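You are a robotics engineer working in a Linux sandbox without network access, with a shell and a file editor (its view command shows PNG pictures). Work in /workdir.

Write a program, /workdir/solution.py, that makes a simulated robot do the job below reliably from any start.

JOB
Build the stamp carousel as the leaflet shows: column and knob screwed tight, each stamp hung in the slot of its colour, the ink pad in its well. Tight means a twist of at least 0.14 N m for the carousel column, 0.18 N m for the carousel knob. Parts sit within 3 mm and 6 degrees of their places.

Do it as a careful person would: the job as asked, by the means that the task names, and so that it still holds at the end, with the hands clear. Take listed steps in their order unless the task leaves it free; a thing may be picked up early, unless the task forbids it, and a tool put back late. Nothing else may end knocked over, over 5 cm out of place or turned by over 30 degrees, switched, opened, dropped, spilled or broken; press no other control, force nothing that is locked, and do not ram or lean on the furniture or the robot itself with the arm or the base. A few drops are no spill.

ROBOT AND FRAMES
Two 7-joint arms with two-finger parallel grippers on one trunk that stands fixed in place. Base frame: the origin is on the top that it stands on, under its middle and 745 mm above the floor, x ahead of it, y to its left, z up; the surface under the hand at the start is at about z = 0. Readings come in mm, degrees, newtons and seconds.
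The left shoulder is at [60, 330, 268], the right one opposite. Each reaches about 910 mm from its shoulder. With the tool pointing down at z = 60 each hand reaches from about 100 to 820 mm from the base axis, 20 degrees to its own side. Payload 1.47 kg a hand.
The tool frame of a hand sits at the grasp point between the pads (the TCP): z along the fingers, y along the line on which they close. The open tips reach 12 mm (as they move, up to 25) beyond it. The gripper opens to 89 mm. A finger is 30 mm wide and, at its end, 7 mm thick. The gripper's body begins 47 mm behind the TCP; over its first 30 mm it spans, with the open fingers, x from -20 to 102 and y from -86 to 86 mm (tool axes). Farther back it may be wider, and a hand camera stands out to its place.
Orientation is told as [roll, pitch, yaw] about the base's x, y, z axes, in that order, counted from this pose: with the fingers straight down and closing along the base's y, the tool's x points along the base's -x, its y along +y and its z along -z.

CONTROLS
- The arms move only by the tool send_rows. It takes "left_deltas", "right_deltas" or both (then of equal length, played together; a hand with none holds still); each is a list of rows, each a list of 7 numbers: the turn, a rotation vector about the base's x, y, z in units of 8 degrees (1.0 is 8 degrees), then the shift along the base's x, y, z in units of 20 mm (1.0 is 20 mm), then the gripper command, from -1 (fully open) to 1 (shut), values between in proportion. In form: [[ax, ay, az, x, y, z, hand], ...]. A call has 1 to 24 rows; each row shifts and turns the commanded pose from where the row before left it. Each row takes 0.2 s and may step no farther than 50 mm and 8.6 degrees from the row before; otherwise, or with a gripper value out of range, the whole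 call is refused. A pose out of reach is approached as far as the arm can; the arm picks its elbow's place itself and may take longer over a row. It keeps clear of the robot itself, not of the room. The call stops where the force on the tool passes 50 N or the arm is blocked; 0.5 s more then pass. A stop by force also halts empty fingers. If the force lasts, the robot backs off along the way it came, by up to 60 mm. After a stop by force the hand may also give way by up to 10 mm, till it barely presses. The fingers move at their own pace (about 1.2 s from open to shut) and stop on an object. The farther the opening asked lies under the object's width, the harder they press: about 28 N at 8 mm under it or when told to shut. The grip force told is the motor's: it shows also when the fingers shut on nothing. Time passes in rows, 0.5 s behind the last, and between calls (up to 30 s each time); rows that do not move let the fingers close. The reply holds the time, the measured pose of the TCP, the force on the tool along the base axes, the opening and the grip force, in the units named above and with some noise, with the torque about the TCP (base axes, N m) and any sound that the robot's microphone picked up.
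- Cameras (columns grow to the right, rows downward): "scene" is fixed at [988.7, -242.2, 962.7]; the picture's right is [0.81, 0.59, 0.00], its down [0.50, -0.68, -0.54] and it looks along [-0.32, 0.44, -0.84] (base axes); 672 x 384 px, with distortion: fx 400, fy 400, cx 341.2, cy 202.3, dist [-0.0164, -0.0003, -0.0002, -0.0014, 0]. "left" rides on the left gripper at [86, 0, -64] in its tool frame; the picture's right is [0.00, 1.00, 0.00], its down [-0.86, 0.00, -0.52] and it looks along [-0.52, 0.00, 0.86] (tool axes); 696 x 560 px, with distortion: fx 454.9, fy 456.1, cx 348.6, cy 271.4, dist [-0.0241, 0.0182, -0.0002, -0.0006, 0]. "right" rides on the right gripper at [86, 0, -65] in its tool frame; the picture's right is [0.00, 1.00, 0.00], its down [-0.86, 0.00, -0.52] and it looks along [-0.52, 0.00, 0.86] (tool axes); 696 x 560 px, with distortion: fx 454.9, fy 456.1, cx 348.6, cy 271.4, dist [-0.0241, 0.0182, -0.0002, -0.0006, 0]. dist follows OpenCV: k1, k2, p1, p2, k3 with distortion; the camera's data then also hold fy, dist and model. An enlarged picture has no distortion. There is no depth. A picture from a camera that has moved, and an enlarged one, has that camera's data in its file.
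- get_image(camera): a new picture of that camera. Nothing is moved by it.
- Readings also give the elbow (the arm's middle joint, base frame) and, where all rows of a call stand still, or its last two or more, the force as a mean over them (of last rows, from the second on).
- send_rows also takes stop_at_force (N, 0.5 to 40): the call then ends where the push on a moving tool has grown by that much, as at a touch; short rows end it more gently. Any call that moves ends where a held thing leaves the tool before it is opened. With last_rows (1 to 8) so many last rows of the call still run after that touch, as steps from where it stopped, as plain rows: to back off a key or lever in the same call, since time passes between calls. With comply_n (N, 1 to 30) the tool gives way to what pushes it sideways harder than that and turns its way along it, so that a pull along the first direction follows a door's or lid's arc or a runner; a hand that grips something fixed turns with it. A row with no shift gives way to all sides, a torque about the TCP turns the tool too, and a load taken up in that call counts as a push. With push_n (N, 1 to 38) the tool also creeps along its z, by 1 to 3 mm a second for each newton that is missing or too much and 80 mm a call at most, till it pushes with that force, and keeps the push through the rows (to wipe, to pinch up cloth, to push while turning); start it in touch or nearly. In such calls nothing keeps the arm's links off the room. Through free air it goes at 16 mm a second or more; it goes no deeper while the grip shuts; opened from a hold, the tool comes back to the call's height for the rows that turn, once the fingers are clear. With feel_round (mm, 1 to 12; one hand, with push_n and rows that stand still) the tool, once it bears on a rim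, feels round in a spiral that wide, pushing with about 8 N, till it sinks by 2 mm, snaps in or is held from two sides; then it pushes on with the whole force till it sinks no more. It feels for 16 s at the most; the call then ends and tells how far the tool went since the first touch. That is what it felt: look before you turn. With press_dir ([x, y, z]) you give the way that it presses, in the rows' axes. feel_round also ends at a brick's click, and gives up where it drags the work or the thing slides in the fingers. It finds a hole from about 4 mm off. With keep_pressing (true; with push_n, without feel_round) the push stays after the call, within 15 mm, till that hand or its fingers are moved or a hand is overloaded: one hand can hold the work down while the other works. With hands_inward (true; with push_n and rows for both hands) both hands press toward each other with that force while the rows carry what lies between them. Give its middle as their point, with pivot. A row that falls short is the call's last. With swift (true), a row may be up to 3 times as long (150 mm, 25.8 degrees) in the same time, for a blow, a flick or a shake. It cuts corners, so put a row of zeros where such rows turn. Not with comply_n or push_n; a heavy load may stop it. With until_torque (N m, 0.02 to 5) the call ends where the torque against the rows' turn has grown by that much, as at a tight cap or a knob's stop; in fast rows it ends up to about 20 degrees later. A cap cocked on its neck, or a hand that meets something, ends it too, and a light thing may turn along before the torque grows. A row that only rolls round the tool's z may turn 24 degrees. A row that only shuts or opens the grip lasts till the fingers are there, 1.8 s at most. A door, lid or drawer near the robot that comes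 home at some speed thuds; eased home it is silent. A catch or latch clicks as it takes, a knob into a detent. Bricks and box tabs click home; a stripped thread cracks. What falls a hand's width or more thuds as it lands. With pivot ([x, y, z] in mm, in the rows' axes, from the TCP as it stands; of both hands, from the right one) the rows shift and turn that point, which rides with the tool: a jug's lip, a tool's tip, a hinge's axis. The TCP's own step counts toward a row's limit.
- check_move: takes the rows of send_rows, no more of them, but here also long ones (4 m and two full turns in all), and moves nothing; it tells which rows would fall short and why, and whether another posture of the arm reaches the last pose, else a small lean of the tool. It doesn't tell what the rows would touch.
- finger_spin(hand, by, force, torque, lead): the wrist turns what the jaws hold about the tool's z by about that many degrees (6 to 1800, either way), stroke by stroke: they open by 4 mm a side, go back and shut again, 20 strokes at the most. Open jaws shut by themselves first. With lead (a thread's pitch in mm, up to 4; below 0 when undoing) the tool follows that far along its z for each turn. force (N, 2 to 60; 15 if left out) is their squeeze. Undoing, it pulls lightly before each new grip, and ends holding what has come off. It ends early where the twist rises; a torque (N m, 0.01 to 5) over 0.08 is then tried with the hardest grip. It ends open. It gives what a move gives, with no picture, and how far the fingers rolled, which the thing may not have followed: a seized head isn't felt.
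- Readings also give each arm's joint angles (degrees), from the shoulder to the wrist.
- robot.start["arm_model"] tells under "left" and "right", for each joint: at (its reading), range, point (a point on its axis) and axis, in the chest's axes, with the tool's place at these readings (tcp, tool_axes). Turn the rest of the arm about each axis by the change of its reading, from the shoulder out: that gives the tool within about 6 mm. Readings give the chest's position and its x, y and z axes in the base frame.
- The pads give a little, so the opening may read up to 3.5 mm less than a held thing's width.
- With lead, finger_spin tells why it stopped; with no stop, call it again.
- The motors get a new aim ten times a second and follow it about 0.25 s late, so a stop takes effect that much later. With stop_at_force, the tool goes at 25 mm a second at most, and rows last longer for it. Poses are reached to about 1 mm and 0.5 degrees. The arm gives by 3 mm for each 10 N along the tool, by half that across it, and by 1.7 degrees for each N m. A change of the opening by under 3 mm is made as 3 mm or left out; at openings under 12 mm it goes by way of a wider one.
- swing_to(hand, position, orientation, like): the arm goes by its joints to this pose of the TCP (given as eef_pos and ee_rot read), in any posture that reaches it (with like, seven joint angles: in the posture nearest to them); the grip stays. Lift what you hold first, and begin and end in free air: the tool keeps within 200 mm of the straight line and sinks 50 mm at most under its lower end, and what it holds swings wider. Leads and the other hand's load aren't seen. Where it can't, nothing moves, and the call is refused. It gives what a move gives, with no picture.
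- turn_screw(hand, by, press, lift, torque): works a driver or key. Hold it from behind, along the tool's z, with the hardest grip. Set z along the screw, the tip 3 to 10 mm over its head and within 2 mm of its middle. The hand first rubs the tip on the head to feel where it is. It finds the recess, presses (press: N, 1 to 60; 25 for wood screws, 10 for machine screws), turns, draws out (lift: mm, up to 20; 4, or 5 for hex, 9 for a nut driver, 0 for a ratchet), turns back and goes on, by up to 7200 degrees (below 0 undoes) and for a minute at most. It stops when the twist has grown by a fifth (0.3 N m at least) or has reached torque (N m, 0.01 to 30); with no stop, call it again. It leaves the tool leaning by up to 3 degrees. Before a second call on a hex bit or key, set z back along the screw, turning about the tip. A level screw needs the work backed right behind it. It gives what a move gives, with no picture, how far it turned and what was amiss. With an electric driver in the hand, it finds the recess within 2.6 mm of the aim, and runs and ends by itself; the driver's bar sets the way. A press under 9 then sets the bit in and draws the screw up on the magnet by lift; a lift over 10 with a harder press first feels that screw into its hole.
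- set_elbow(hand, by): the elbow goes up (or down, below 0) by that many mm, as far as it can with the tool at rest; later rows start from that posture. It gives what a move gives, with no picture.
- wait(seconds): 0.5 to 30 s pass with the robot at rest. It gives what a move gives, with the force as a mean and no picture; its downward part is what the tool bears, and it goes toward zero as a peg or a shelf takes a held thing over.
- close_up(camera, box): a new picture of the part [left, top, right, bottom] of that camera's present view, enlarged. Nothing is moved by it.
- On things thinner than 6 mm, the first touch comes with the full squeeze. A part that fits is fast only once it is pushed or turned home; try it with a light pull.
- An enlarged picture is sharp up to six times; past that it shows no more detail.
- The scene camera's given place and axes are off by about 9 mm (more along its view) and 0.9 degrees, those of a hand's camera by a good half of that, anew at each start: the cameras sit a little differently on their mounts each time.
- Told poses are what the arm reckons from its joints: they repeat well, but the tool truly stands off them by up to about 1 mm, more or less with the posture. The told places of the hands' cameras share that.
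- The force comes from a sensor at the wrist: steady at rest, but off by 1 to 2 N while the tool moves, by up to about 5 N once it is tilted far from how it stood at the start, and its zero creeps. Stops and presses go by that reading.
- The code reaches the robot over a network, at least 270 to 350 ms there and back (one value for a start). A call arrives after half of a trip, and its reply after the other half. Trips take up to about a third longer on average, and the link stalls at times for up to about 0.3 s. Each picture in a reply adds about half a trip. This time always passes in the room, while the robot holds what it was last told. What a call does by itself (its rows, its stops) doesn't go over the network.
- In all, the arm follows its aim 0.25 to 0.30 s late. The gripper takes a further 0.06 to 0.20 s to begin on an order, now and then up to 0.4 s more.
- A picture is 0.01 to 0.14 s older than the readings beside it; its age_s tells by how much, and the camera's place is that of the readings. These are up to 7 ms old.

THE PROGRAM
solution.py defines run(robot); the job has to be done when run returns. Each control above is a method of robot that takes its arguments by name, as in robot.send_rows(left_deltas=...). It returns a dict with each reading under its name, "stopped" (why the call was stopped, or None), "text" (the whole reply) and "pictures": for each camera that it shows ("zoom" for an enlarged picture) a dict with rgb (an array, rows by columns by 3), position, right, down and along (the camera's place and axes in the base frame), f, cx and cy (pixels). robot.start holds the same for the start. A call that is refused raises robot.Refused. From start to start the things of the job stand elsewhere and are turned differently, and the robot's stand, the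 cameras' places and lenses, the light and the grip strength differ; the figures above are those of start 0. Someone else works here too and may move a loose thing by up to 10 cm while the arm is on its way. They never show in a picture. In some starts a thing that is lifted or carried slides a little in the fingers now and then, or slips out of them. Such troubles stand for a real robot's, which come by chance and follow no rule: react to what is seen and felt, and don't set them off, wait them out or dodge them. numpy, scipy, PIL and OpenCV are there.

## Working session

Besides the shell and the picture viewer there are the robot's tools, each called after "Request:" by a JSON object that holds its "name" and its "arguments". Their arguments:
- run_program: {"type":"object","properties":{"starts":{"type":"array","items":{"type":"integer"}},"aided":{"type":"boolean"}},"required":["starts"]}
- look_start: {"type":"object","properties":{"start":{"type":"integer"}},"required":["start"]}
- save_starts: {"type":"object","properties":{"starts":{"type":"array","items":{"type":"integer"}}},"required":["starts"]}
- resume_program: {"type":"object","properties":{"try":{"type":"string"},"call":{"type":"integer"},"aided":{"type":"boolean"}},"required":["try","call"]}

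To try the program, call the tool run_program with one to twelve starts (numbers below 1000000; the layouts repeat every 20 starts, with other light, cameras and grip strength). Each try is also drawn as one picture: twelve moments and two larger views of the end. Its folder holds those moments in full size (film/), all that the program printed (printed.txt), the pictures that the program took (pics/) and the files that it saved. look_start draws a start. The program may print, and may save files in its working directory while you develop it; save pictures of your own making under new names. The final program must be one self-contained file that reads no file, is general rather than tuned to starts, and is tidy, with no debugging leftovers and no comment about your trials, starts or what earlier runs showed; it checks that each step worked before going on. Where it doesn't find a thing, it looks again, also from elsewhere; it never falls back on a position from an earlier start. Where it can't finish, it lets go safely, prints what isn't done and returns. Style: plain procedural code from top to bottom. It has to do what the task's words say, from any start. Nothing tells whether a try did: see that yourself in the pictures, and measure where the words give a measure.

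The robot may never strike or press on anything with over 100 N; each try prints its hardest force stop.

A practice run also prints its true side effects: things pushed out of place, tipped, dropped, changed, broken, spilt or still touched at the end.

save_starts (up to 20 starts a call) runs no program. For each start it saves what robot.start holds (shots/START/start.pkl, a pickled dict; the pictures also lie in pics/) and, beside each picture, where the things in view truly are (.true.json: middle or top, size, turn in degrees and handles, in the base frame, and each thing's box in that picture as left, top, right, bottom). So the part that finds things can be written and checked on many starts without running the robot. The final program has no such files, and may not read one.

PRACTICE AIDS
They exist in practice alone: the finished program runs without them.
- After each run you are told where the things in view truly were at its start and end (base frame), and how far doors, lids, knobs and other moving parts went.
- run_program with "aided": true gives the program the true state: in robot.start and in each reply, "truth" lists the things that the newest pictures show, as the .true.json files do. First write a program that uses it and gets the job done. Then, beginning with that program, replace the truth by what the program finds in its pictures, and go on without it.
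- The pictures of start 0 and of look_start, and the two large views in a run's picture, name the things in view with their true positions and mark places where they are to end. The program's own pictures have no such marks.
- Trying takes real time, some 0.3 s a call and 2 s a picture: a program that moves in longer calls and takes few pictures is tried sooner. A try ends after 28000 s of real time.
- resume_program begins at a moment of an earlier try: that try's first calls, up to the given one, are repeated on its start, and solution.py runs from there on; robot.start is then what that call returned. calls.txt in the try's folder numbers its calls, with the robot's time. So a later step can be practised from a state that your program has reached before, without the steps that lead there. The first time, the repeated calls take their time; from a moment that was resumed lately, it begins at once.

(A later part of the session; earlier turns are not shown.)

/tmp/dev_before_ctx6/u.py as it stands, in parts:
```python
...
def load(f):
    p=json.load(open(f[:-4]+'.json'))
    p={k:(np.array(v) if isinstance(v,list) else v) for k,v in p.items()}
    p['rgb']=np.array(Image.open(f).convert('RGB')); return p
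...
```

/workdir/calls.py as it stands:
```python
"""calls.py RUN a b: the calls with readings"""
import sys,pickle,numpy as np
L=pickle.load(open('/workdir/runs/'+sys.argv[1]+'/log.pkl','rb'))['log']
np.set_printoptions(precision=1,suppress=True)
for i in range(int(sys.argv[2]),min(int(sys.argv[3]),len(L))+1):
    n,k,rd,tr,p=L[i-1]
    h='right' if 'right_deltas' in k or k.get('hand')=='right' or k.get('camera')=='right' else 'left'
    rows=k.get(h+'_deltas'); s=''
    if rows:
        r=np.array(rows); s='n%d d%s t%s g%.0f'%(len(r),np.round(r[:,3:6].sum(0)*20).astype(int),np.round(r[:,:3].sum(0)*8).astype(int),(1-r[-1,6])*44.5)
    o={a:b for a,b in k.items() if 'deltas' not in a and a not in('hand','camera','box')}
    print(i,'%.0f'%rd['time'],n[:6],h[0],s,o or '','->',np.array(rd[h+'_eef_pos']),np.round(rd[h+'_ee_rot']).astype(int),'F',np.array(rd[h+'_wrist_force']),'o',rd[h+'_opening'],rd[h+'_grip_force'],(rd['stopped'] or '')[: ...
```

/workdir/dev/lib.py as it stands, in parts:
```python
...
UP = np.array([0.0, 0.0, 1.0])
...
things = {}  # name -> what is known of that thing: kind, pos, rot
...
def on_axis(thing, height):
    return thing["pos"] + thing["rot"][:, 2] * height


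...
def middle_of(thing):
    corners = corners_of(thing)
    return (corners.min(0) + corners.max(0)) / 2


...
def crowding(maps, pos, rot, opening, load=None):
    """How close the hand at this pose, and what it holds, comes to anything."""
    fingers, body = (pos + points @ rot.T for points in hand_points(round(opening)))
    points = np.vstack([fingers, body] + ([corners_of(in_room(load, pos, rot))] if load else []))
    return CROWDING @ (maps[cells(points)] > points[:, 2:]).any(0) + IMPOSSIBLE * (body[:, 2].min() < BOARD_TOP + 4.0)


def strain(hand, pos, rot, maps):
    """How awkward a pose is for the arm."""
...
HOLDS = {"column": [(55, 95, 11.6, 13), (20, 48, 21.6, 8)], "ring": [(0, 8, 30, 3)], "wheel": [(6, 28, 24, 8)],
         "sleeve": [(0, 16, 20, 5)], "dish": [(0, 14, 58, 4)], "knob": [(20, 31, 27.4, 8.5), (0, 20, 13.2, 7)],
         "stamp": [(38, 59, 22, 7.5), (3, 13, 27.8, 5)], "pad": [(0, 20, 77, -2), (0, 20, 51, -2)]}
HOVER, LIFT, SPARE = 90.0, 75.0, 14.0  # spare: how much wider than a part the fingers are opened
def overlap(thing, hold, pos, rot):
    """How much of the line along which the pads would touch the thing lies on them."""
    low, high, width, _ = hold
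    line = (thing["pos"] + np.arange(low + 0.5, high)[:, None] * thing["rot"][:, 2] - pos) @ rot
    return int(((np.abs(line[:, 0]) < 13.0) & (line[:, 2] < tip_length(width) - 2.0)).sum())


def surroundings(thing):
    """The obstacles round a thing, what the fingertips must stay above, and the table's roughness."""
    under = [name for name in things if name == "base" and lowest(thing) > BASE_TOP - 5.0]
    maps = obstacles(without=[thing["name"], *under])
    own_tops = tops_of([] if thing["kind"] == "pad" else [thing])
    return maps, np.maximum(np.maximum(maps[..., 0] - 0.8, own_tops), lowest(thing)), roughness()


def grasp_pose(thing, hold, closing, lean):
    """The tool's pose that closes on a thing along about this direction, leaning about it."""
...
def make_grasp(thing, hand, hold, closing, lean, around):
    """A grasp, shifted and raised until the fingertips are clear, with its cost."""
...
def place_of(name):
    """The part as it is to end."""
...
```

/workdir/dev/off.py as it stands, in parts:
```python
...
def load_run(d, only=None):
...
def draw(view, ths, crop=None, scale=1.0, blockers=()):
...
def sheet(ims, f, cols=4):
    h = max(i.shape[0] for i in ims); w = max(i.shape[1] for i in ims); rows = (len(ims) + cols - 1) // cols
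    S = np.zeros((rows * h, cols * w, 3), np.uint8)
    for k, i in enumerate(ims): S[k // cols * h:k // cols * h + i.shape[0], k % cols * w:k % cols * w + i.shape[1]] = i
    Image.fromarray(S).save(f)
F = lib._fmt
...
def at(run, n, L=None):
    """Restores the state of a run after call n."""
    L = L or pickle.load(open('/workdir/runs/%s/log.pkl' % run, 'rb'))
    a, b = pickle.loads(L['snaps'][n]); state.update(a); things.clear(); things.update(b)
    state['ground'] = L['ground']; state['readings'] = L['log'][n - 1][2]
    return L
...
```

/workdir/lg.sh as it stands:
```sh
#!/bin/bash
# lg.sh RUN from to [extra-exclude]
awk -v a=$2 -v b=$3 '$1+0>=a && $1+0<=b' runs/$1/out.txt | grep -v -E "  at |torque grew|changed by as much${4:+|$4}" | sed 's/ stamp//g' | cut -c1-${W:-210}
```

Request:
{"name": "run_program", "arguments": {"starts": [406,409,419,410,413,416,400,402,403,407]}}

```text
start 406: the program ran to its end; ended at 1065 s after 492 calls; force stops 0; side effects: none; picture: runs/033_start406/film.png
truly, at the start (base frame, mm): stamp carousel base middle [555.0, 242.0, 16.0], turned -87.0 degrees; bearing ring middle [590.0, 20.0, 21.0], turned 0.0 degrees; red office stamp middle [750.0, 477.0, 13.0], turned 71.0 degrees; orange office stamp middle [696.0, 712.0, 30.0], turned -167.0 degrees; yellow office stamp middle [530.0, 712.0, 30.0], turned 25.0 degrees; green office stamp middle [711.0, 660.0, 30.0], turned -67.0 degrees; teal office stamp middle [505.0, 608.0, 38.0], turned 48.0 degrees; blue office stamp middle [439.0, 532.0, 38.0], turned -62.0 degrees; purple office stamp middle [681.0, 554.0, 38.0], turned -140.0 degrees; pink office stamp middle [556.0, 644.0, 38.0], turned 104.0 degrees; slotted wheel middle [472.0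, -103.0, 22.0], turned 100.0 degrees; spacer sleeve middle [634.0, 9.0, 16.0], turned -34.0 degrees; clip dish middle [660.0, -129.0, 15.0], turned 173.0 degrees; blue ink pad tin middle [581.0, 466.0, 18.0], turned -171.0 degrees; carousel column middle [435.0, 20.0, 67.0], turned 0.0 degrees; carousel knob middle [592.0, -59.0, 24.0], turned -94.0 degrees
truly, at the end (base frame, mm): stamp carousel base middle [555.0, 242.0, 16.0], turned -87.0 degrees; red office stamp middle [495.0, 282.0, 73.0], turned 128.0 degrees; orange office stamp middle [516.0, 242.0, 73.0], turned -161.0 degrees; yellow office stamp middle [557.0, 230.0, 73.0], turned -105.0 degrees; green office stamp middle [597.0, 250.0, 73.0], turned -6.0 degrees; teal office stamp middle [611.0, 292.0, 73.0], turned 23.0 degrees; blue office stamp middle [589.0, 331.0, 73.0], turned -41.0 degrees; purple office stamp middle [547.0, 345.0, 73.0], turned -60.0 degrees; pink office stamp middle [509.0, 323.0, 73.0], turned -10.0 degrees; slotted wheel middle [552.0, 287.0, 90.0], turned -85.0 degrees; clip dish middle [552.0, 286.0, 128.0], turned 99.0 degrees; blue ink pad tin middle [540.0, 156.0, 22.0], turned 93.0 degrees; carousel knob middle [552.0, 287.0, 141.0], turned -87.0 degrees; stamp board middle [540.0, 555.0, 4.0], turned 90.0 degrees; stamp carousel leaflet middle [258.0, 235.0, 133.0], turned 95.0 degrees; yellow t-shirt middle [229.0, 674.0, 30.0], its own corners (two of the hem, then the upper outer ends) [[247.0, 771.0, 6.0], [305.0, 621.0, 7.0], [265.0, 631.0, 6.0], [185.0, 754.0, 9.0]], the middle of its top edge [222.0, 646.0, 8.0], 22% lying open
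The carousel is built.

start 409: the program ran to its end; ended at 1233 s after 565 calls; force stops 0; side effects: none; picture: runs/033_start409/film.png
truly, at the start (base frame, mm): stamp carousel base middle [563.0, 257.0, 16.0], turned 77.0 degrees; bearing ring middle [590.0, 20.0, 21.0], turned 0.0 degrees; red office stamp middle [531.0, 561.0, 38.0], turned 55.0 degrees; orange office stamp middle [492.0, 617.0, 38.0], turned 97.0 degrees; yellow office stamp middle [405.0, 645.0, 38.0], turned 166.0 degrees; green office stamp middle [639.0, 528.0, 38.0], turned 36.0 degrees; teal office stamp middle [694.0, 715.0, 30.0], turned -137.0 degrees; blue office stamp middle [713.0, 605.0, 30.0], turned 144.0 degrees; purple office stamp middle [456.0, 510.0, 38.0], turned 147.0 degrees; pink office stamp middle [393.0, 487.0, 38.0], turned 67.0 degrees; slotted wheel middle [475.0, -174.0, 22.0], turned -156.0 degrees; spacer sleeve middle [557.0, -27.0, 16.0], turned -164.0 degrees; clip dish middle [713.0, -196.0, 11.0], turned 176.0 degrees; blue ink pad tin middle [506.0, 698.0, 15.0], turned 22.0 degrees; carousel column middle [435.0, 20.0, 67.0], turned 0.0 degrees; carousel knob middle [619.0, -91.0, 24.0], turned 21.0 degrees
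truly, at the end (base frame, mm): stamp carousel base middle [563.0, 257.0, 16.0], turned 77.0 degrees; red office stamp middle [609.0, 198.0, 73.0], turned 9.0 degrees; orange office stamp middle [604.0, 242.0, 73.0], turned 124.0 degrees; yellow office stamp middle [569.0, 269.0, 73.0], turned -165.0 degrees; green office stamp middle [525.0, 263.0, 73.0], turned -39.0 degrees; teal office stamp middle [499.0, 228.0, 73.0], turned 176.0 degrees; blue office stamp middle [503.0, 186.0, 73.0], turned -72.0 degrees; purple office stamp middle [537.0, 157.0, 73.0], turned 15.0 degrees; pink office stamp middle [581.0, 163.0, 73.0], turned -28.0 degrees; slotted wheel middle [553.0, 213.0, 90.0], turned 74.0 degrees; clip dish middle [553.0, 214.0, 128.0], turned 48.0 degrees; blue ink pad tin middle [603.0, 334.0, 22.0], turned 77.0 degrees; carousel knob middle [553.0, 213.0, 141.0], turned 4.0 degrees; stamp board middle [540.0, 555.0, 4.0], turned 90.0 degrees; stamp carousel leaflet middle [262.0, 235.0, 133.0], turned 92.0 degrees; yellow t-shirt middle [229.0, 674.0, 30.0], its own corners (two of the hem, then the upper outer ends) [[247.0, 771.0, 6.0], [305.0, 621.0, 7.0], [265.0, 631.0, 6.0], [185.0, 754.0, 9.0]], the middle of its top edge [222.0, 646.0, 8.0], 22% lying open
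knob: stopped in row 1 (left hand): the held thing left the tool; the commanded pose is now the measured one
orange stamp: stopped in row 10 (left hand): the held thing left the tool; the commanded pose is now the measured one
blue stamp: something is in the blue stamp's way
blue stamp: something is in the blue stamp's way
pad: the pad slipped out of the fingers
The carousel is built.

start 419: the program ran to its end; ended at 974 s after 457 calls; force stops 0; side effects: none; picture: runs/033_start419/film.png
truly, at the start (base frame, mm): stamp carousel base middle [559.0, 245.0, 16.0], turned -142.0 degrees; bearing ring middle [590.0, 20.0, 21.0], turned 0.0 degrees; red office stamp middle [709.0, 620.0, 30.0], turned 74.0 degrees; orange office stamp middle [715.0, 674.0, 30.0], turned -2.0 degrees; yellow office stamp middle [426.0, 562.0, 38.0], turned 68.0 degrees; green office stamp middle [456.0, 652.0, 38.0], turned 167.0 degrees; teal office stamp middle [556.0, 708.0, 30.0], turned -138.0 degrees; blue office stamp middle [575.0, 576.0, 38.0], turned 133.0 degrees; purple office stamp middle [662.0, 528.0, 38.0], turned 142.0 degrees; pink office stamp middle [714.0, 470.0, 30.0], turned 48.0 degrees; slotted wheel middle [481.0, -174.0, 22.0], turned 80.0 degrees; spacer sleeve middle [510.0, 20.0, 16.0], turned 0.0 degrees; clip dish middle [657.0, -111.0, 15.0], turned -5.0 degrees; blue ink pad tin middle [433.0, 474.0, 18.0], turned -149.0 degrees; carousel column middle [435.0, 20.0, 67.0], turned 0.0 degrees; carousel knob middle [688.0, -47.0, 24.0], turned -178.0 degrees
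truly, at the end (base frame, mm): stamp carousel base middle [559.0, 245.0, 16.0], turned -142.0 degrees; red office stamp middle [557.0, 316.0, 73.0], turned -36.0 degrees; orange office stamp middle [538.0, 277.0, 73.0], turned -37.0 degrees; yellow office stamp middle [552.0, 235.0, 73.0], turned 78.0 degrees; green office stamp middle [590.0, 214.0, 73.0], turned 27.0 degrees; teal office stamp middle [633.0, 228.0, 73.0], turned 143.0 degrees; blue office stamp middle [653.0, 268.0, 73.0], turned 98.0 degrees; purple office stamp middle [639.0, 311.0, 73.0], turned -161.0 degrees; pink office stamp middle [599.0, 331.0, 73.0], turned 120.0 degrees; slotted wheel middle [594.0, 272.0, 90.0], turned -139.0 degrees; clip dish middle [595.0, 272.0, 128.0], turned 40.0 degrees; blue ink pad tin middle [480.0, 209.0, 22.0], turned 38.0 degrees; carousel knob middle [595.0, 272.0, 141.0], turned -144.0 degrees; stamp board middle [533.0, 546.0, 4.0], turned 92.0 degrees; stamp carousel leaflet middle [262.0, 241.0, 133.0], turned 90.0 degrees; yellow t-shirt middle [229.0, 674.0, 30.0], its own corners (two of the hem, then the upper outer ends) [[247.0, 771.0, 6.0], [305.0, 621.0, 7.0], [265.0, 631.0, 6.0], [185.0, 754.0, 9.0]], the middle of its top edge [222.0, 646.0, 8.0], 22% lying open
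The carousel is built.

start 410: the program ran to its end; ended at 1349 s after 637 calls; force stops 0; side effects: none; picture: runs/033_start410/film.png
truly, at the start (base frame, mm): stamp carousel base middle [589.0, 253.0, 16.0], turned 179.0 degrees; bearing ring middle [578.0, 23.0, 21.0], turned 3.0 degrees; red office stamp middle [582.0, 581.0, 38.0], turned 158.0 degrees; orange office stamp middle [490.0, 508.0, 38.0], turned -105.0 degrees; yellow office stamp middle [362.0, 543.0, 30.0], turned -137.0 degrees; green office stamp middle [345.0, 480.0, 13.0], turned -81.0 degrees; teal office stamp middle [749.0, 553.0, 13.0], turned 94.0 degrees; blue office stamp middle [714.0, 691.0, 30.0], turned -35.0 degrees; purple office stamp middle [601.0, 695.0, 30.0], turned -178.0 degrees; pink office stamp middle [426.0, 645.0, 38.0], turned 11.0 degrees; slotted wheel middle [505.0, -132.0, 22.0], turned -66.0 degrees; spacer sleeve middle [632.0, 3.0, 16.0], turned -149.0 degrees; clip dish middle [707.0, -152.0, 12.0], turned 68.0 degrees; blue ink pad tin middle [507.0, 686.0, 16.0], turned -170.0 degrees; carousel column middle [423.0, 16.0, 67.0], turned 3.0 degrees; carousel knob middle [668.0, -48.0, 24.0], turned 139.0 degrees
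truly, at the end (base frame, mm): stamp carousel base middle [589.0, 253.0, 16.0], turned 179.0 degrees; red office stamp middle [636.0, 310.0, 73.0], turned -145.0 degrees; orange office stamp middle [595.0, 292.0, 73.0], turned 170.0 degrees; yellow office stamp middle [578.0, 253.0, 73.0], turned -170.0 degrees; green office stamp middle [593.0, 213.0, 73.0], turned 13.0 degrees; teal office stamp middle [632.0, 193.0, 73.0], turned 62.0 degrees; blue office stamp middle [674.0, 209.0, 73.0], turned 4.0 degrees; purple office stamp middle [693.0, 250.0, 73.0], turned 149.0 degrees; pink office stamp middle [677.0, 292.0, 73.0], turned 11.0 degrees; slotted wheel middle [634.0, 252.0, 90.0], turned 178.0 degrees; clip dish middle [634.0, 251.0, 128.0], turned -11.0 degrees; blue ink pad tin middle [505.0, 274.0, 22.0], turned -1.0 degrees; carousel knob middle [634.0, 252.0, 141.0], turned 152.0 degrees; stamp board middle [540.0, 555.0, 4.0], turned 90.0 degrees; stamp carousel leaflet middle [260.0, 245.0, 133.0], turned 90.0 degrees; yellow t-shirt middle [229.0, 674.0, 30.0], its own corners (two of the hem, then the upper outer ends) [[247.0, 771.0, 6.0], [305.0, 621.0, 7.0], [265.0, 631.0, 6.0], [185.0, 754.0, 9.0]], the middle of its top edge [222.0, 646.0, 8.0], 22% lying open
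orange stamp: the orange stamp slipped out of the fingers
blue stamp: stopped in row 10 (left hand): the held thing left the tool; the commanded pose is now the measured one
green stamp: the fingers did not get hold of the green stamp
green stamp: the fingers did not get hold of the green stamp
The carousel is built.

start 413: the program ran to its end; ended at 2866 s after 909 calls; force stops 0; side effects: none; picture: runs/033_start413/film.png
truly, at the start (base frame, mm): stamp carousel base middle [575.0, 268.0, 16.0], turned 91.0 degrees; bearing ring middle [590.0, 20.0, 21.0], turned 0.0 degrees; red office stamp middle [579.0, 662.0, 38.0], turned 145.0 degrees; orange office stamp middle [559.0, 491.0, 38.0], turned -13.0 degrees; yellow office stamp middle [632.0, 474.0, 38.0], turned 9.0 degrees; green office stamp middle [599.0, 579.0, 38.0], turned -58.0 degrees; teal office stamp middle [670.0, 529.0, 38.0], turned 63.0 degrees; blue office stamp middle [451.0, 660.0, 38.0], turned -131.0 degrees; purple office stamp middle [362.0, 627.0, 30.0], turned -136.0 degrees; pink office stamp middle [752.0, 628.0, 13.0], turned 85.0 degrees; slotted wheel middle [488.0, -194.0, 21.0], turned -4.0 degrees; spacer sleeve middle [609.0, -36.0, 16.0], turned -129.0 degrees; clip dish middle [630.0, -140.0, 15.0], turned 0.0 degrees; blue ink pad tin middle [424.0, 482.0, 18.0], turned 172.0 degrees; carousel column middle [435.0, 20.0, 67.0], turned 0.0 degrees; carousel knob middle [747.0, -171.0, 16.0], turned -26.0 degrees
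truly, at the end (base frame, mm): stamp carousel base middle [573.0, 267.0, 16.0], turned 90.0 degrees; red office stamp middle [574.0, 413.0, 13.0], turned 103.0 degrees; orange office stamp middle [615.0, 263.0, 73.0], turned 17.0 degrees; teal office stamp middle [517.0, 223.0, 73.0], turned 48.0 degrees; blue office stamp middle [533.0, 181.0, 73.0], turned -126.0 degrees; purple office stamp middle [572.0, 165.0, 73.0], turned -177.0 degrees; pink office stamp middle [614.0, 180.0, 73.0], turned -16.0 degrees; slotted wheel middle [573.0, 222.0, 90.0], turned 90.0 degrees; clip dish middle [573.0, 222.0, 128.0], turned 32.0 degrees; blue ink pad tin middle [594.0, 352.0, 22.0], turned -89.0 degrees; carousel knob middle [573.0, 222.0, 141.0], turned 23.0 degrees; stamp board middle [540.0, 555.0, 4.0], turned 90.0 degrees; stamp carousel leaflet middle [266.0, 240.0, 133.0], turned 87.0 degrees; yellow t-shirt middle [229.0, 674.0, 30.0], its own corners (two of the hem, then the upper outer ends) [[247.0, 771.0, 6.0], [305.0, 621.0, 7.0], [265.0, 631.0, 6.0], [185.0, 754.0, 9.0]], the middle of its top edge [222.0, 646.0, 8.0], 22% lying open; grey felt basket middle [242.0, 675.0, 15.0], turned 90.0 degrees
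wheel: stopped in row 6 (left hand): the held thing left the tool; the commanded pose is now the measured one
red stamp: stopped in row 11 (left hand): the held thing left the tool; the commanded pose is now the measured one
red stamp: the hands cannot get at the red stamp
red stamp: the hands cannot get at the red stamp
red stamp: the hands cannot get at the red stamp
red stamp: the hands cannot get at the red stamp
red stamp: the hands cannot get at the red stamp
red stamp: the hands cannot get at the red stamp
red stamp: the red stamp is nowhere to be seen
red stamp: the red stamp is nowhere to be seen
red stamp: the red stamp is nowhere to be seen
red stamp: the red stamp is nowhere to be seen
red stamp: the hands cannot get at the red stamp
red stamp: the hands cannot get at the red stamp
red stamp: the red stamp is nowhere to be seen
red stamp: the red stamp is nowhere to be seen
red stamp: the red stamp is nowhere to be seen
Not done: red stamp.

start 416: the program ran to its end; ended at 1237 s after 564 calls; force stops 0; side effects: none; picture: runs/033_start416/film.png
truly, at the start (base frame, mm): stamp carousel base middle [569.0, 228.0, 16.0], turned -156.0 degrees; bearing ring middle [590.0, 20.0, 21.0], turned 0.0 degrees; red office stamp middle [587.0, 512.0, 38.0], turned -170.0 degrees; orange office stamp middle [747.0, 530.0, 13.0], turned 105.0 degrees; yellow office stamp middle [642.0, 627.0, 38.0], turned -148.0 degrees; green office stamp middle [737.0, 465.0, 13.0], turned -55.0 degrees; teal office stamp middle [658.0, 714.0, 30.0], turned 115.0 degrees; blue office stamp middle [426.0, 517.0, 38.0], turned -112.0 degrees; purple office stamp middle [706.0, 583.0, 30.0], turned -168.0 degrees; pink office stamp middle [750.0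, 647.0, 13.0], turned -104.0 degrees; slotted wheel middle [472.0, -103.0, 22.0], turned 100.0 degrees; spacer sleeve middle [475.0, 15.0, 16.0], turned -96.0 degrees; clip dish middle [618.0, -201.0, 12.0], turned 44.0 degrees; blue ink pad tin middle [487.0, 695.0, 15.0], turned 154.0 degrees; carousel column middle [435.0, 20.0, 67.0], turned 0.0 degrees; carousel knob middle [680.0, -57.0, 24.0], turned 173.0 degrees
truly, at the end (base frame, mm): stamp carousel base middle [569.0, 229.0, 16.0], turned -156.0 degrees; red office stamp middle [589.0, 301.0, 73.0], turned 105.0 degrees; orange office stamp middle [558.0, 269.0, 73.0], turned 86.0 degrees; yellow office stamp middle [558.0, 227.0, 73.0], turned 129.0 degrees; green office stamp middle [587.0, 195.0, 73.0], turned 24.0 degrees; teal office stamp middle [631.0, 194.0, 73.0], turned -165.0 degrees; blue office stamp middle [663.0, 224.0, 73.0], turned -167.0 degrees; purple office stamp middle [664.0, 268.0, 73.0], turned -162.0 degrees; pink office stamp middle [633.0, 299.0, 73.0], turned 126.0 degrees; slotted wheel middle [610.0, 247.0, 90.0], turned -159.0 degrees; clip dish middle [611.0, 247.0, 128.0], turned 178.0 degrees; blue ink pad tin middle [484.0, 212.0, 22.0], turned 24.0 degrees; carousel knob middle [610.0, 247.0, 141.0], turned 168.0 degrees; stamp board middle [540.0, 555.0, 4.0], turned 90.0 degrees; stamp carousel leaflet middle [266.0, 245.0, 133.0], turned 90.0 degrees; yellow t-shirt middle [229.0, 674.0, 30.0], its own corners (two of the hem, then the upper outer ends) [[247.0, 771.0, 6.0], [305.0, 621.0, 7.0], [265.0, 631.0, 6.0], [185.0, 754.0, 9.0]], the middle of its top edge [222.0, 646.0, 8.0], 22% lying open
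The carousel is built.

start 400: the program ran to its end; ended at 1084 s after 511 calls; force stops 0; side effects: none; picture: runs/033_start400/film.png
truly, at the start (base frame, mm): stamp carousel base middle [540.0, 200.0, 16.0], turned 14.0 degrees; bearing ring middle [590.0, 20.0, 21.0], turned 0.0 degrees; red office stamp middle [514.0, 671.0, 38.0], turned 34.0 degrees; orange office stamp middle [712.0, 521.0, 30.0], turned -7.0 degrees; yellow office stamp middle [437.0, 673.0, 38.0], turned -40.0 degrees; green office stamp middle [708.0, 667.0, 30.0], turned -165.0 degrees; teal office stamp middle [754.0, 565.0, 13.0], turned -73.0 degrees; blue office stamp middle [499.0, 523.0, 38.0], turned -56.0 degrees; purple office stamp middle [580.0, 673.0, 38.0], turned 159.0 degrees; pink office stamp middle [552.0, 542.0, 38.0], turned 40.0 degrees; slotted wheel middle [472.0, -103.0, 22.0], turned 100.0 degrees; spacer sleeve middle [654.0, -38.0, 16.0], turned -65.0 degrees; clip dish middle [610.0, -121.0, 15.0], turned 68.0 degrees; blue ink pad tin middle [417.0, 579.0, 18.0], turned -110.0 degrees; carousel column middle [435.0, 20.0, 67.0], turned 0.0 degrees; carousel knob middle [718.0, -182.0, 16.0], turned 54.0 degrees
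truly, at the end (base frame, mm): stamp carousel base middle [540.0, 200.0, 16.0], turned 14.0 degrees; red office stamp middle [509.0, 129.0, 74.0], turned -66.0 degrees; orange office stamp middle [546.0, 157.0, 73.0], turned -85.0 degrees; yellow office stamp middle [553.0, 202.0, 73.0], turned -57.0 degrees; green office stamp middle [527.0, 238.0, 73.0], turned 45.0 degrees; teal office stamp middle [484.0, 244.0, 73.0], turned 71.0 degrees; blue office stamp middle [447.0, 219.0, 73.0], turned -117.0 degrees; purple office stamp middle [440.0, 177.0, 73.0], turned 138.0 degrees; pink office stamp middle [465.0, 141.0, 73.0], turned 68.0 degrees; slotted wheel middle [496.0, 189.0, 90.0], turned 13.0 degrees; clip dish middle [497.0, 190.0, 128.0], turned 117.0 degrees; blue ink pad tin middle [627.0, 201.0, 22.0], turned 14.0 degrees; carousel knob middle [496.0, 190.0, 141.0], turned -63.0 degrees; stamp board middle [540.0, 555.0, 4.0], turned 90.0 degrees; stamp carousel leaflet middle [263.0, 257.0, 133.0], turned 87.0 degrees; yellow t-shirt middle [229.0, 674.0, 30.0], its own corners (two of the hem, then the upper outer ends) [[247.0, 771.0, 6.0], [305.0, 621.0, 7.0], [265.0, 631.0, 6.0], [185.0, 754.0, 9.0]], the middle of its top edge [222.0, 646.0, 8.0], 22% lying open
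pink stamp: stopped in row 5 (left hand): the held thing left the tool; the commanded pose is now the measured one
The carousel is built.

start 402: the program ran to its end; ended at 1168 s after 543 calls; force stops 0; side effects: none; picture: runs/033_start402/film.png
truly, at the start (base frame, mm): stamp carousel base middle [553.0, 268.0, 16.0], turned 10.0 degrees; bearing ring middle [590.0, 20.0, 21.0], turned 0.0 degrees; red office stamp middle [577.0, 532.0, 38.0], turned -155.0 degrees; orange office stamp middle [705.0, 608.0, 30.0], turned 177.0 degrees; yellow office stamp middle [749.0, 525.0, 13.0], turned -89.0 degrees; green office stamp middle [437.0, 592.0, 38.0], turned -56.0 degrees; teal office stamp middle [451.0, 466.0, 38.0], turned 59.0 degrees; blue office stamp middle [584.0, 483.0, 38.0], turned -172.0 degrees; purple office stamp middle [603.0, 726.0, 13.0], turned -167.0 degrees; pink office stamp middle [711.0, 690.0, 30.0], turned -21.0 degrees; slotted wheel middle [472.0, -103.0, 22.0], turned 100.0 degrees; spacer sleeve middle [587.0, -223.0, 8.0], turned 64.0 degrees; clip dish middle [701.0, -114.0, 13.0], turned -167.0 degrees; blue ink pad tin middle [487.0, 672.0, 18.0], turned 110.0 degrees; carousel column middle [435.0, 20.0, 67.0], turned 0.0 degrees; carousel knob middle [603.0, -101.0, 24.0], turned -169.0 degrees
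truly, at the end (base frame, mm): stamp carousel base middle [553.0, 269.0, 16.0], turned 10.0 degrees; red office stamp middle [515.0, 203.0, 73.0], turned 104.0 degrees; orange office stamp middle [555.0, 224.0, 73.0], turned -101.0 degrees; yellow office stamp middle [567.0, 268.0, 73.0], turned -94.0 degrees; green office stamp middle [545.0, 306.0, 73.0], turned -50.0 degrees; teal office stamp middle [503.0, 318.0, 73.0], turned 140.0 degrees; blue office stamp middle [466.0, 296.0, 73.0], turned 73.0 degrees; purple office stamp middle [453.0, 254.0, 73.0], turned 118.0 degrees; pink office stamp middle [473.0, 216.0, 73.0], turned -2.0 degrees; slotted wheel middle [509.0, 261.0, 90.0], turned 6.0 degrees; clip dish middle [509.0, 261.0, 128.0], turned 6.0 degrees; blue ink pad tin middle [640.0, 264.0, 22.0], turned 10.0 degrees; carousel column middle [509.0, 261.0, 78.0], turned 35.0 degrees; carousel knob middle [509.0, 261.0, 141.0], turned -156.0 degrees; stamp board middle [540.0, 555.0, 4.0], turned 90.0 degrees; stamp carousel leaflet middle [259.0, 251.0, 133.0], turned 86.0 degrees
The carousel is built.

start 403: the program ran to its end; ended at 1362 s after 600 calls; force stops 0; side effects: none; picture: runs/033_start403/film.png
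truly, at the start (base frame, mm): stamp carousel base middle [599.0, 270.0, 16.0], turned -81.0 degrees; bearing ring middle [574.0, 25.0, 21.0], turned 6.0 degrees; red office stamp middle [564.0, 706.0, 30.0], turned -142.0 degrees; orange office stamp middle [629.0, 722.0, 13.0], turned 1.0 degrees; yellow office stamp middle [631.0, 627.0, 38.0], turned -118.0 degrees; green office stamp middle [710.0, 658.0, 30.0], turned -120.0 degrees; teal office stamp middle [474.0, 731.0, 13.0], turned -173.0 degrees; blue office stamp middle [521.0, 493.0, 38.0], turned -139.0 degrees; purple office stamp middle [487.0, 595.0, 38.0], turned 119.0 degrees; pink office stamp middle [628.0, 513.0, 38.0], turned -140.0 degrees; slotted wheel middle [482.0, -195.0, 22.0], turned -149.0 degrees; spacer sleeve middle [495.0, 17.0, 16.0], turned 6.0 degrees; clip dish middle [671.0, -143.0, 15.0], turned 101.0 degrees; blue ink pad tin middle [413.0, 587.0, 18.0], turned 173.0 degrees; carousel column middle [420.0, 9.0, 67.0], turned 6.0 degrees; carousel knob middle [678.0, -63.0, 24.0], turned 22.0 degrees
truly, at the end (base frame, mm): stamp carousel base middle [598.0, 271.0, 16.0], turned -81.0 degrees; red office stamp middle [536.0, 307.0, 73.0], turned -150.0 degrees; orange office stamp middle [559.0, 269.0, 73.0], turned 14.0 degrees; yellow office stamp middle [600.0, 259.0, 73.0], turned 133.0 degrees; green office stamp middle [638.0, 282.0, 73.0], turned -4.0 degrees; teal office stamp middle [649.0, 325.0, 73.0], turned -15.0 degrees; blue office stamp middle [626.0, 363.0, 73.0], turned -99.0 degrees; purple office stamp middle [582.0, 372.0, 73.0], turned 5.0 degrees; pink office stamp middle [545.0, 348.0, 73.0], turned 169.0 degrees; slotted wheel middle [591.0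, 315.0, 90.0], turned -81.0 degrees; clip dish middle [590.0, 315.0, 128.0], turned 147.0 degrees; blue ink pad tin middle [592.0, 184.0, 22.0], turned 99.0 degrees; carousel knob middle [591.0, 315.0, 141.0], turned 34.0 degrees; stamp board middle [540.0, 555.0, 4.0], turned 90.0 degrees; stamp carousel leaflet middle [255.0, 254.0, 133.0], turned 90.0 degrees; yellow t-shirt middle [229.0, 674.0, 30.0], its own corners (two of the hem, then the upper outer ends) [[247.0, 771.0, 6.0], [305.0, 621.0, 7.0], [265.0, 631.0, 6.0], [185.0, 754.0, 9.0]], the middle of its top edge [222.0, 646.0, 8.0], 22% lying open
column: the column is not seen in its place
red stamp: stopped in row 11 (left hand): the held thing left the tool; the commanded pose is now the measured one
yellow stamp: stopped in row 10 (left hand): the held thing left the tool; the commanded pose is now the measured one
The carousel is built.

start 407: the program ran to its end; ended at 1251 s after 600 calls; force stops 0; side effects: none; picture: runs/033_start407/film.png
truly, at the start (base frame, mm): stamp carousel base middle [536.0, 253.0, 16.0], turned -132.0 degrees; bearing ring middle [590.0, 20.0, 21.0], turned 0.0 degrees; red office stamp middle [714.0, 686.0, 30.0], turned -68.0 degrees; orange office stamp middle [710.0, 520.0, 30.0], turned -51.0 degrees; yellow office stamp middle [424.0, 545.0, 38.0], turned 7.0 degrees; green office stamp middle [509.0, 638.0, 38.0], turned -156.0 degrees; teal office stamp middle [628.0, 581.0, 38.0], turned 155.0 degrees; blue office stamp middle [407.0, 626.0, 38.0], turned -115.0 degrees; purple office stamp middle [678.0, 594.0, 38.0], turned 170.0 degrees; pink office stamp middle [602.0, 665.0, 38.0], turned 122.0 degrees; slotted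 wheel middle [503.0, -153.0, 22.0], turned 175.0 degrees; spacer sleeve middle [710.0, -12.0, 8.0], turned 157.0 degrees; clip dish middle [644.0, -204.0, 12.0], turned -4.0 degrees; blue ink pad tin middle [445.0, 484.0, 18.0], turned -101.0 degrees; carousel column middle [435.0, 20.0, 67.0], turned 0.0 degrees; carousel knob middle [632.0, -74.0, 24.0], turned 0.0 degrees
truly, at the end (base frame, mm): stamp carousel base middle [536.0, 253.0, 16.0], turned -132.0 degrees; red office stamp middle [523.0, 326.0, 73.0], turned -121.0 degrees; orange office stamp middle [510.0, 284.0, 73.0], turned -57.0 degrees; yellow office stamp middle [527.0, 244.0, 73.0], turned 23.0 degrees; green office stamp middle [568.0, 228.0, 73.0], turned 84.0 degrees; teal office stamp middle [608.0, 246.0, 73.0], turned 68.0 degrees; blue office stamp middle [624.0, 288.0, 73.0], turned -159.0 degrees; purple office stamp middle [605.0, 327.0, 73.0], turned 142.0 degrees; pink office stamp middle [565.0, 343.0, 73.0], turned 3.0 degrees; slotted wheel middle [566.0, 286.0, 90.0], turned -134.0 degrees; clip dish middle [566.0, 286.0, 128.0], turned 65.0 degrees; blue ink pad tin middle [465.0, 203.0, 22.0], turned 48.0 degrees; carousel knob middle [566.0, 286.0, 141.0], turned -6.0 degrees; stamp board middle [542.0, 556.0, 4.0], turned 95.0 degrees; stamp carousel leaflet middle [256.0, 242.0, 133.0], turned 89.0 degrees; yellow t-shirt middle [229.0, 674.0, 30.0], its own corners (two of the hem, then the upper outer ends) [[247.0, 771.0, 6.0], [305.0, 621.0, 7.0], [265.0, 631.0, 6.0], [185.0, 754.0, 9.0]], the middle of its top edge [222.0, 646.0, 8.0], 22% lying open
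sleeve: the fingers did not get hold of the sleeve
teal stamp: stopped in row 10 (left hand): the held thing left the tool; the commanded pose is now the measured one
The carousel is built.
```

```bash
cd /workdir
grep -E "red" runs/033_start400/out.txt | grep -E "slid|hung|in place|plan|held" | sed 's/ stamp//g' | cut -c1-190; echo; grep -E "plan red|found <red|TROUBLE" runs/033_start413/out.txt | sed 's/ stamp//g' | cut -c1-140 | head -12
```

```text
320 701s    >> send_rows heard: thud | stopped in row 5 (left hand): the held thing left the tool; the commanded pose is now the measured one
320 701s TROUBLE stopped in row 5 (left hand): the held thing left the tool; the commanded pose is now the measured one
344 746s plan red direct left [38 59 22 7.50] 0 0.00 [513.8 670.6 74.0] [-165.00 [-0.0 -0.0 0.0]]
354 769s held <red [-0.0 -0.3 66.0] t179.5>164 y6.3> 0.79 was <red [-0.6 -0.3 66.5] t180.0>-149 y6.3> 
357 778s slid 0.00 <red [511.4 132.6 52.8] t0.1>-98 y-82.1> <red [510.8 132.8 42.9] t0.0>0 y-75.4>
359 782s hung 2.01 <red [510.0 132.1 43.9] t0.1>-100 y-83.6> <red [510.2 132.6 42.9] t0.0>0 y-76.0> [0.5 0.9 1.1]
363 786s in place? <red [509.6 132.1 42.3] t2.7>102 y-76.2> 0.71 0.76 1.01 [-0.6 -0.5 -0.6] 
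474 1015s in place? <red [507.6 131.2 44.0] t0.3>108 y-77.5> 0.64 0.78 1.98 [-0.3 -1.7 1.0] 
510 1080s in place? <red [507.5 131.2 44.0] t0.5>78 y-77.4> 0.62 0.77 1.79 [-0.3 -1.5 0.9] 

34 80s found <red [579.1 660.9 8.0] t0.0>47 y1.9> 0.68 
123 310s TROUBLE stopped in row 6 (left hand): the held thing left the tool; the commanded pose is now the measured one
418 989s plan red direct left [38 59 22 7.50] 0 0.00 [579.1 660.9 74.0] [-150.00 [-0.0 0.0 0.0]]
421 994s found <red [579.3 661.3 8.0] t0.0>86 y1.9> 1.00 
427 1008s TROUBLE stopped in row 11 (left hand): the held thing left the tool; the commanded pose is now the measured one
433 1017s found <red [603.2 415.6 15.1] t94.0>-171 y8.8> 0.80 
433 1017s TROUBLE the hands cannot get at the red
439 1030s found <red [603.7 418.4 23.0] t94.0>-171 y-51.5> 0.69 
439 1030s TROUBLE the hands cannot get at the red
445 1042s found <red [603.8 418.8 23.0] t94.0>-171 y69.6> 0.55 
445 1042s TROUBLE the hands cannot get at the red
573 1345s found <red [552.9 409.4 -0.0] t0.0>95 y2.5> 0.58 
```

```bash
cd /workdir && W=175 ./lg.sh 033_start400 352 364 "found"; python3 calls.py 033_start400 355 363 | cut -c1-175; cd dev; cat > t44.py <<'E'
from off import *
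L,V,T=load_run('/workdir/runs/033_start400', only=[354,363,474]); ims=[]
for v in V:
    if v['n'] in (363,474):
        at('033_start400',v['n'],L); p=place_of('red stamp')
        ims.append(draw(v,[p],crop=(on_axis(p,40),45,480)))
L,V,T=load_run('/workdir/runs/033_start413', only=[433])
at('033_start413',433,L); v=V[-1]; th=things['red stamp']; ims.append(draw(v,[th],crop=(middle_of(th),120,480)))
sheet(ims,'/workdir/v/a.png',3)
around=surroundings(th); maps,floor,rough=around
print(F(th),F(things['base']))
for hold in HOLDS['stamp']:
  for sign in (1,-1):
    o=[]
    for lean in (0,-15,15,-25,25,-35,35,-45,45,-55,55):
        closing=sign*np.cross(th['rot'][:,2],UP)
        g=make_grasp(th,'left',hold,closing,lean,around); p0,r0=grasp_pose(th,hold,closing,lean)
        ps=[g['pos'],g['pos']-g['rot'][:,2]*30,g['pos']-g['rot'][:,2]*HOVER,g['pos']+UP*LIFT]
        o.append('%d: %.0f ov%d s%.0f c%d'%(lean,g['cost'],overlap(th,hold,g['pos'],g['rot']),max(strain('left',p,g['rot'],maps) for p in ps),max(int(crowding(maps,p,g['rot'],hold[2]+SPARE)) for p in ps)))
    print(hold,sign,' | '.join(o))
E
python3 t44.py
```

```text
354 769s held <red [-0.0 -0.3 66.0] t179.5>164 y6.3> 0.79 was <red [-0.6 -0.3 66.5] t180.0>-149 y6.3> 
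354 769s wheel <wheel [496.5 189.1 76.0] t0.1>15 y13.4> 0.42 
357 778s slid 0.00 <red [511.4 132.6 52.8] t0.1>-98 y-82.1> <red [510.8 132.8 42.9] t0.0>0 y-75.4>
359 782s hung 2.01 <red [510.0 132.1 43.9] t0.1>-100 y-83.6> <red [510.2 132.6 42.9] t0.0>0 y-76.0> [0.5 0.9 1.1]
363 786s in place? <red [509.6 132.1 42.3] t2.7>102 y-76.2> 0.71 0.76 1.01 [-0.6 -0.5 -0.6] 
363 786s plan purple direct left [38 59 22 7.50] 0 0.00 [580.0 672.6 74.0] [-150.00 [-0.0 -0.0 0.0]]
355 771 send_r l n1 d[ 0  0 -1] t[0 0 0] g0  -> [520.4  94.5 175.7] [  0   0 104] F [0.5 0.8 0.2] o 21.8 27.8 
356 775 send_r l n12 d[  0   0 -56] t[0 0 0] g0 {'stop_at_force': 5.0} -> [520.1  94.8 118.7] [  0   0 104] F [0.6 0.7 0. ] o 21.8 28.1 
357 778 send_r l n13 d[-9 37  0] t[0 0 0] g0 {'stop_at_force': 5.0} -> [511.4 132.  118.8] [  0   0 104] F [0.6 1.  0. ] o 21.8 27.7 
358 780 send_r l n3 d[-2  0  0] t[ 0  0 -2] g0  -> [510.2 131.8 118.7] [  0   0 103] F [0.7 0.8 0.2] o 21.8 27.4 
359 782 send_r l n5 d[  0   0 -11] t[0 0 0] g0 {'stop_at_force': 3.0} -> [509.9 131.5 109.9] [  0   0 103] F [0.5 0.9 1.1] o 21.8 27.6 stopped in row 5 (left hand): the force 
360 783 send_r l n1 d[0 0 0] t[0 0 0] g29  -> [509.9 131.6 109.8] [  0   0 103] F [0.6 0.9 0.3] o 28.6 0.1 
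361 784 send_r l n3 d[ 0  0 20] t[0 0 0] g29  -> [510.  131.6 129.5] [  0   0 103] F [0.4 0.9 0.1] o 28.6 0.1 
362 786 send_r l n3 d[ 0  0 55] t[0 0 0] g29  -> [509.7 132.  185.4] [  0   0 103] F [0.5 0.9 0.3] o 28.6 0.1 
363 786 close_ l   -> [509.7 132.  185.4] [  0   0 103] F [0.5 0.9 0.3] o 28.6 0.1 
<red stamp [603.2 415.6 15.1] t94.0>-171 y8.8> <base [573.5 266.8 -0.0] t0.0>-166 y90.1>
(38, 59, 22, 7.5) 1 0: 102 ov0 s13 c5 | -15: 103 ov0 s100 c5 | 15: 103 ov0 s13 c5 | -25: 103 ov0 s100 c5 | 25: 103 ov0 s13 c5 | -35: 104 ov0 s100 c5 | 35: 104 ov0 s100 c5 | -45: 104 ov0 s100 c5 | 45: 104 ov0 s100 c5 | -55: 104 ov0 s2 c205 | 55: 104 ov0 s100 c5
(38, 59, 22, 7.5) -1 0: 102 ov0 s0 c5 | -15: 103 ov0 s0 c5 | 15: 103 ov0 s100 c5 | -25: 103 ov0 s0 c5 | 25: 103 ov0 s100 c5 | -35: 104 ov0 s100 c5 | 35: 104 ov0 s100 c5 | -45: 104 ov0 s100 c5 | 45: 104 ov0 s100 c5 | -55: 104 ov0 s100 c105 | 55: 104 ov0 s14 c105
(3, 13, 27.8, 5) 1 0: 104 ov0 s13 c5 | -15: 105 ov0 s100 c5 | 15: 105 ov0 s13 c5 | -25: 105 ov0 s100 c5 | 25: 105 ov0 s15 c5 | -35: 106 ov0 s100 c5 | 35: 106 ov0 s100 c5 | -45: 106 ov0 s100 c5 | 45: 106 ov0 s100 c5 | -55: 106 ov0 s100 c205 | 55: 106 ov0 s100 c5
(3, 13, 27.8, 5) -1 0: 104 ov0 s0 c5 | -15: 105 ov0 s0 c5 | 15: 105 ov0 s100 c5 | -25: 105 ov0 s2 c5 | 25: 105 ov0 s100 c5 | -35: 106 ov0 s100 c5 | 35: 106 ov0 s100 c5 | -45: 106 ov0 s100 c5 | 45: 106 ov0 s100 c5 | -55: 106 ov0 s100 c105 | 55: 106 ov0 s100 c105
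```

View /workdir/v/a.png

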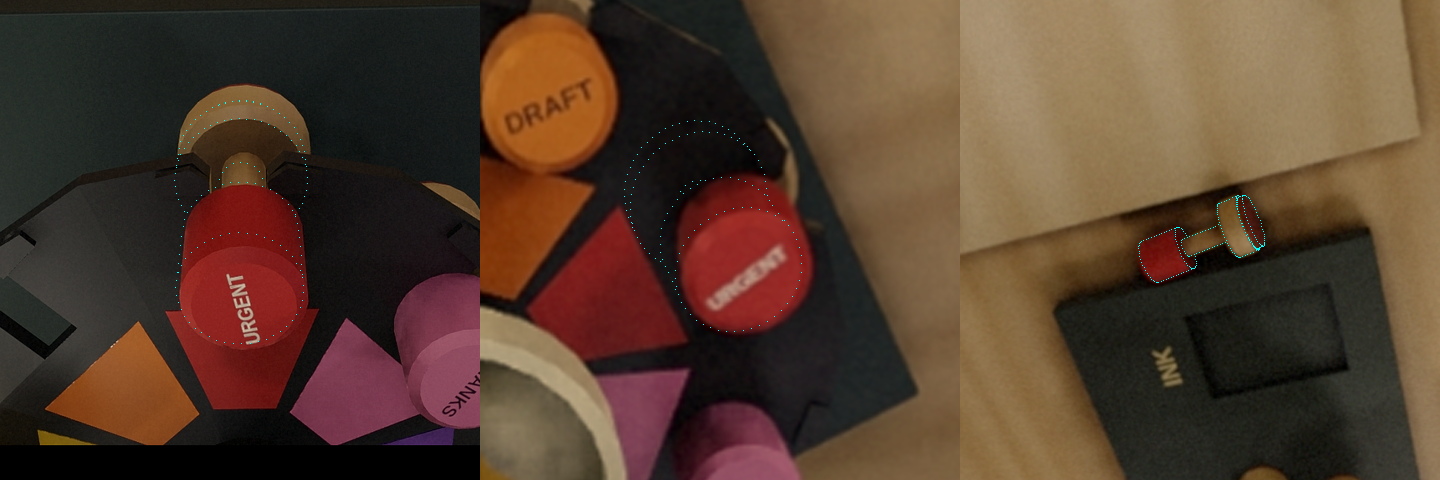

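```bash
cd /workdir && cat > dev/t45.py <<'E'
import pickle,glob,numpy as np,sys
R=[];Tn=[]
for d in sorted(glob.glob('/workdir/runs/03[12]_start*')):
    L=pickle.load(open(d+'/log.pkl','rb')); T={}
    for n,k,rd,tr,p in L['log']:
        for t in tr or []: T[t['name']]=t
    w=T['slotted wheel']
    if w['centre'][2]<80: continue
    for k,t in T.items():
        if 'office' in k and 70<t['centre'][2]<78: R.append(np.hypot(*(np.array(t['centre'])-w['centre'])[:2])); Tn.append(t['tilt'])
R=np.array(R); print(len(R),R.mean(),R.std(),np.sort(R)[[0,1,2,-3,-2,-1]].round(1),np.bincount(np.array(Tn,int)))
E
python3 dev/t45.py; grep -h "in place? <.* stamp" runs/033_*/out.txt | awk '{for(i=1;i<=NF;i++) if($i ~ /^y.*>$/){print $(i+1); break}}' | sort -n | awk '{a[NR]=$1} END{print NR, a[1],a[2],a[3],a[5],a[10],a[int(NR*.25)],a[int(NR*.5)]}'
for r in 409:"in the blue" 410:"missed" 403:"column is not" 407:"missed"; do s=${r%%:*}; grep -n "${r#*:}" runs/033_start$s/out.txt | cut -c1-110; done
```

```text
151 57.704227802323985 1.043859859547437 [55.6 55.8 55.8 60.  60.2 61.9] [150   0   0   0   0   0   1]
244 0.50 0.51 0.52 0.55 0.58 0.87 0.92
274:430 949s TROUBLE something is in the blue stamp's way
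284:439 972s TROUBLE something is in the blue stamp's way
296:469 1009s missed 5.91 False 41.70
307:482 1035s missed 9.82 False 41.70
70:68 212s TROUBLE the column is not seen in its place
98:170 401s missed 6.82 False 32.70
```

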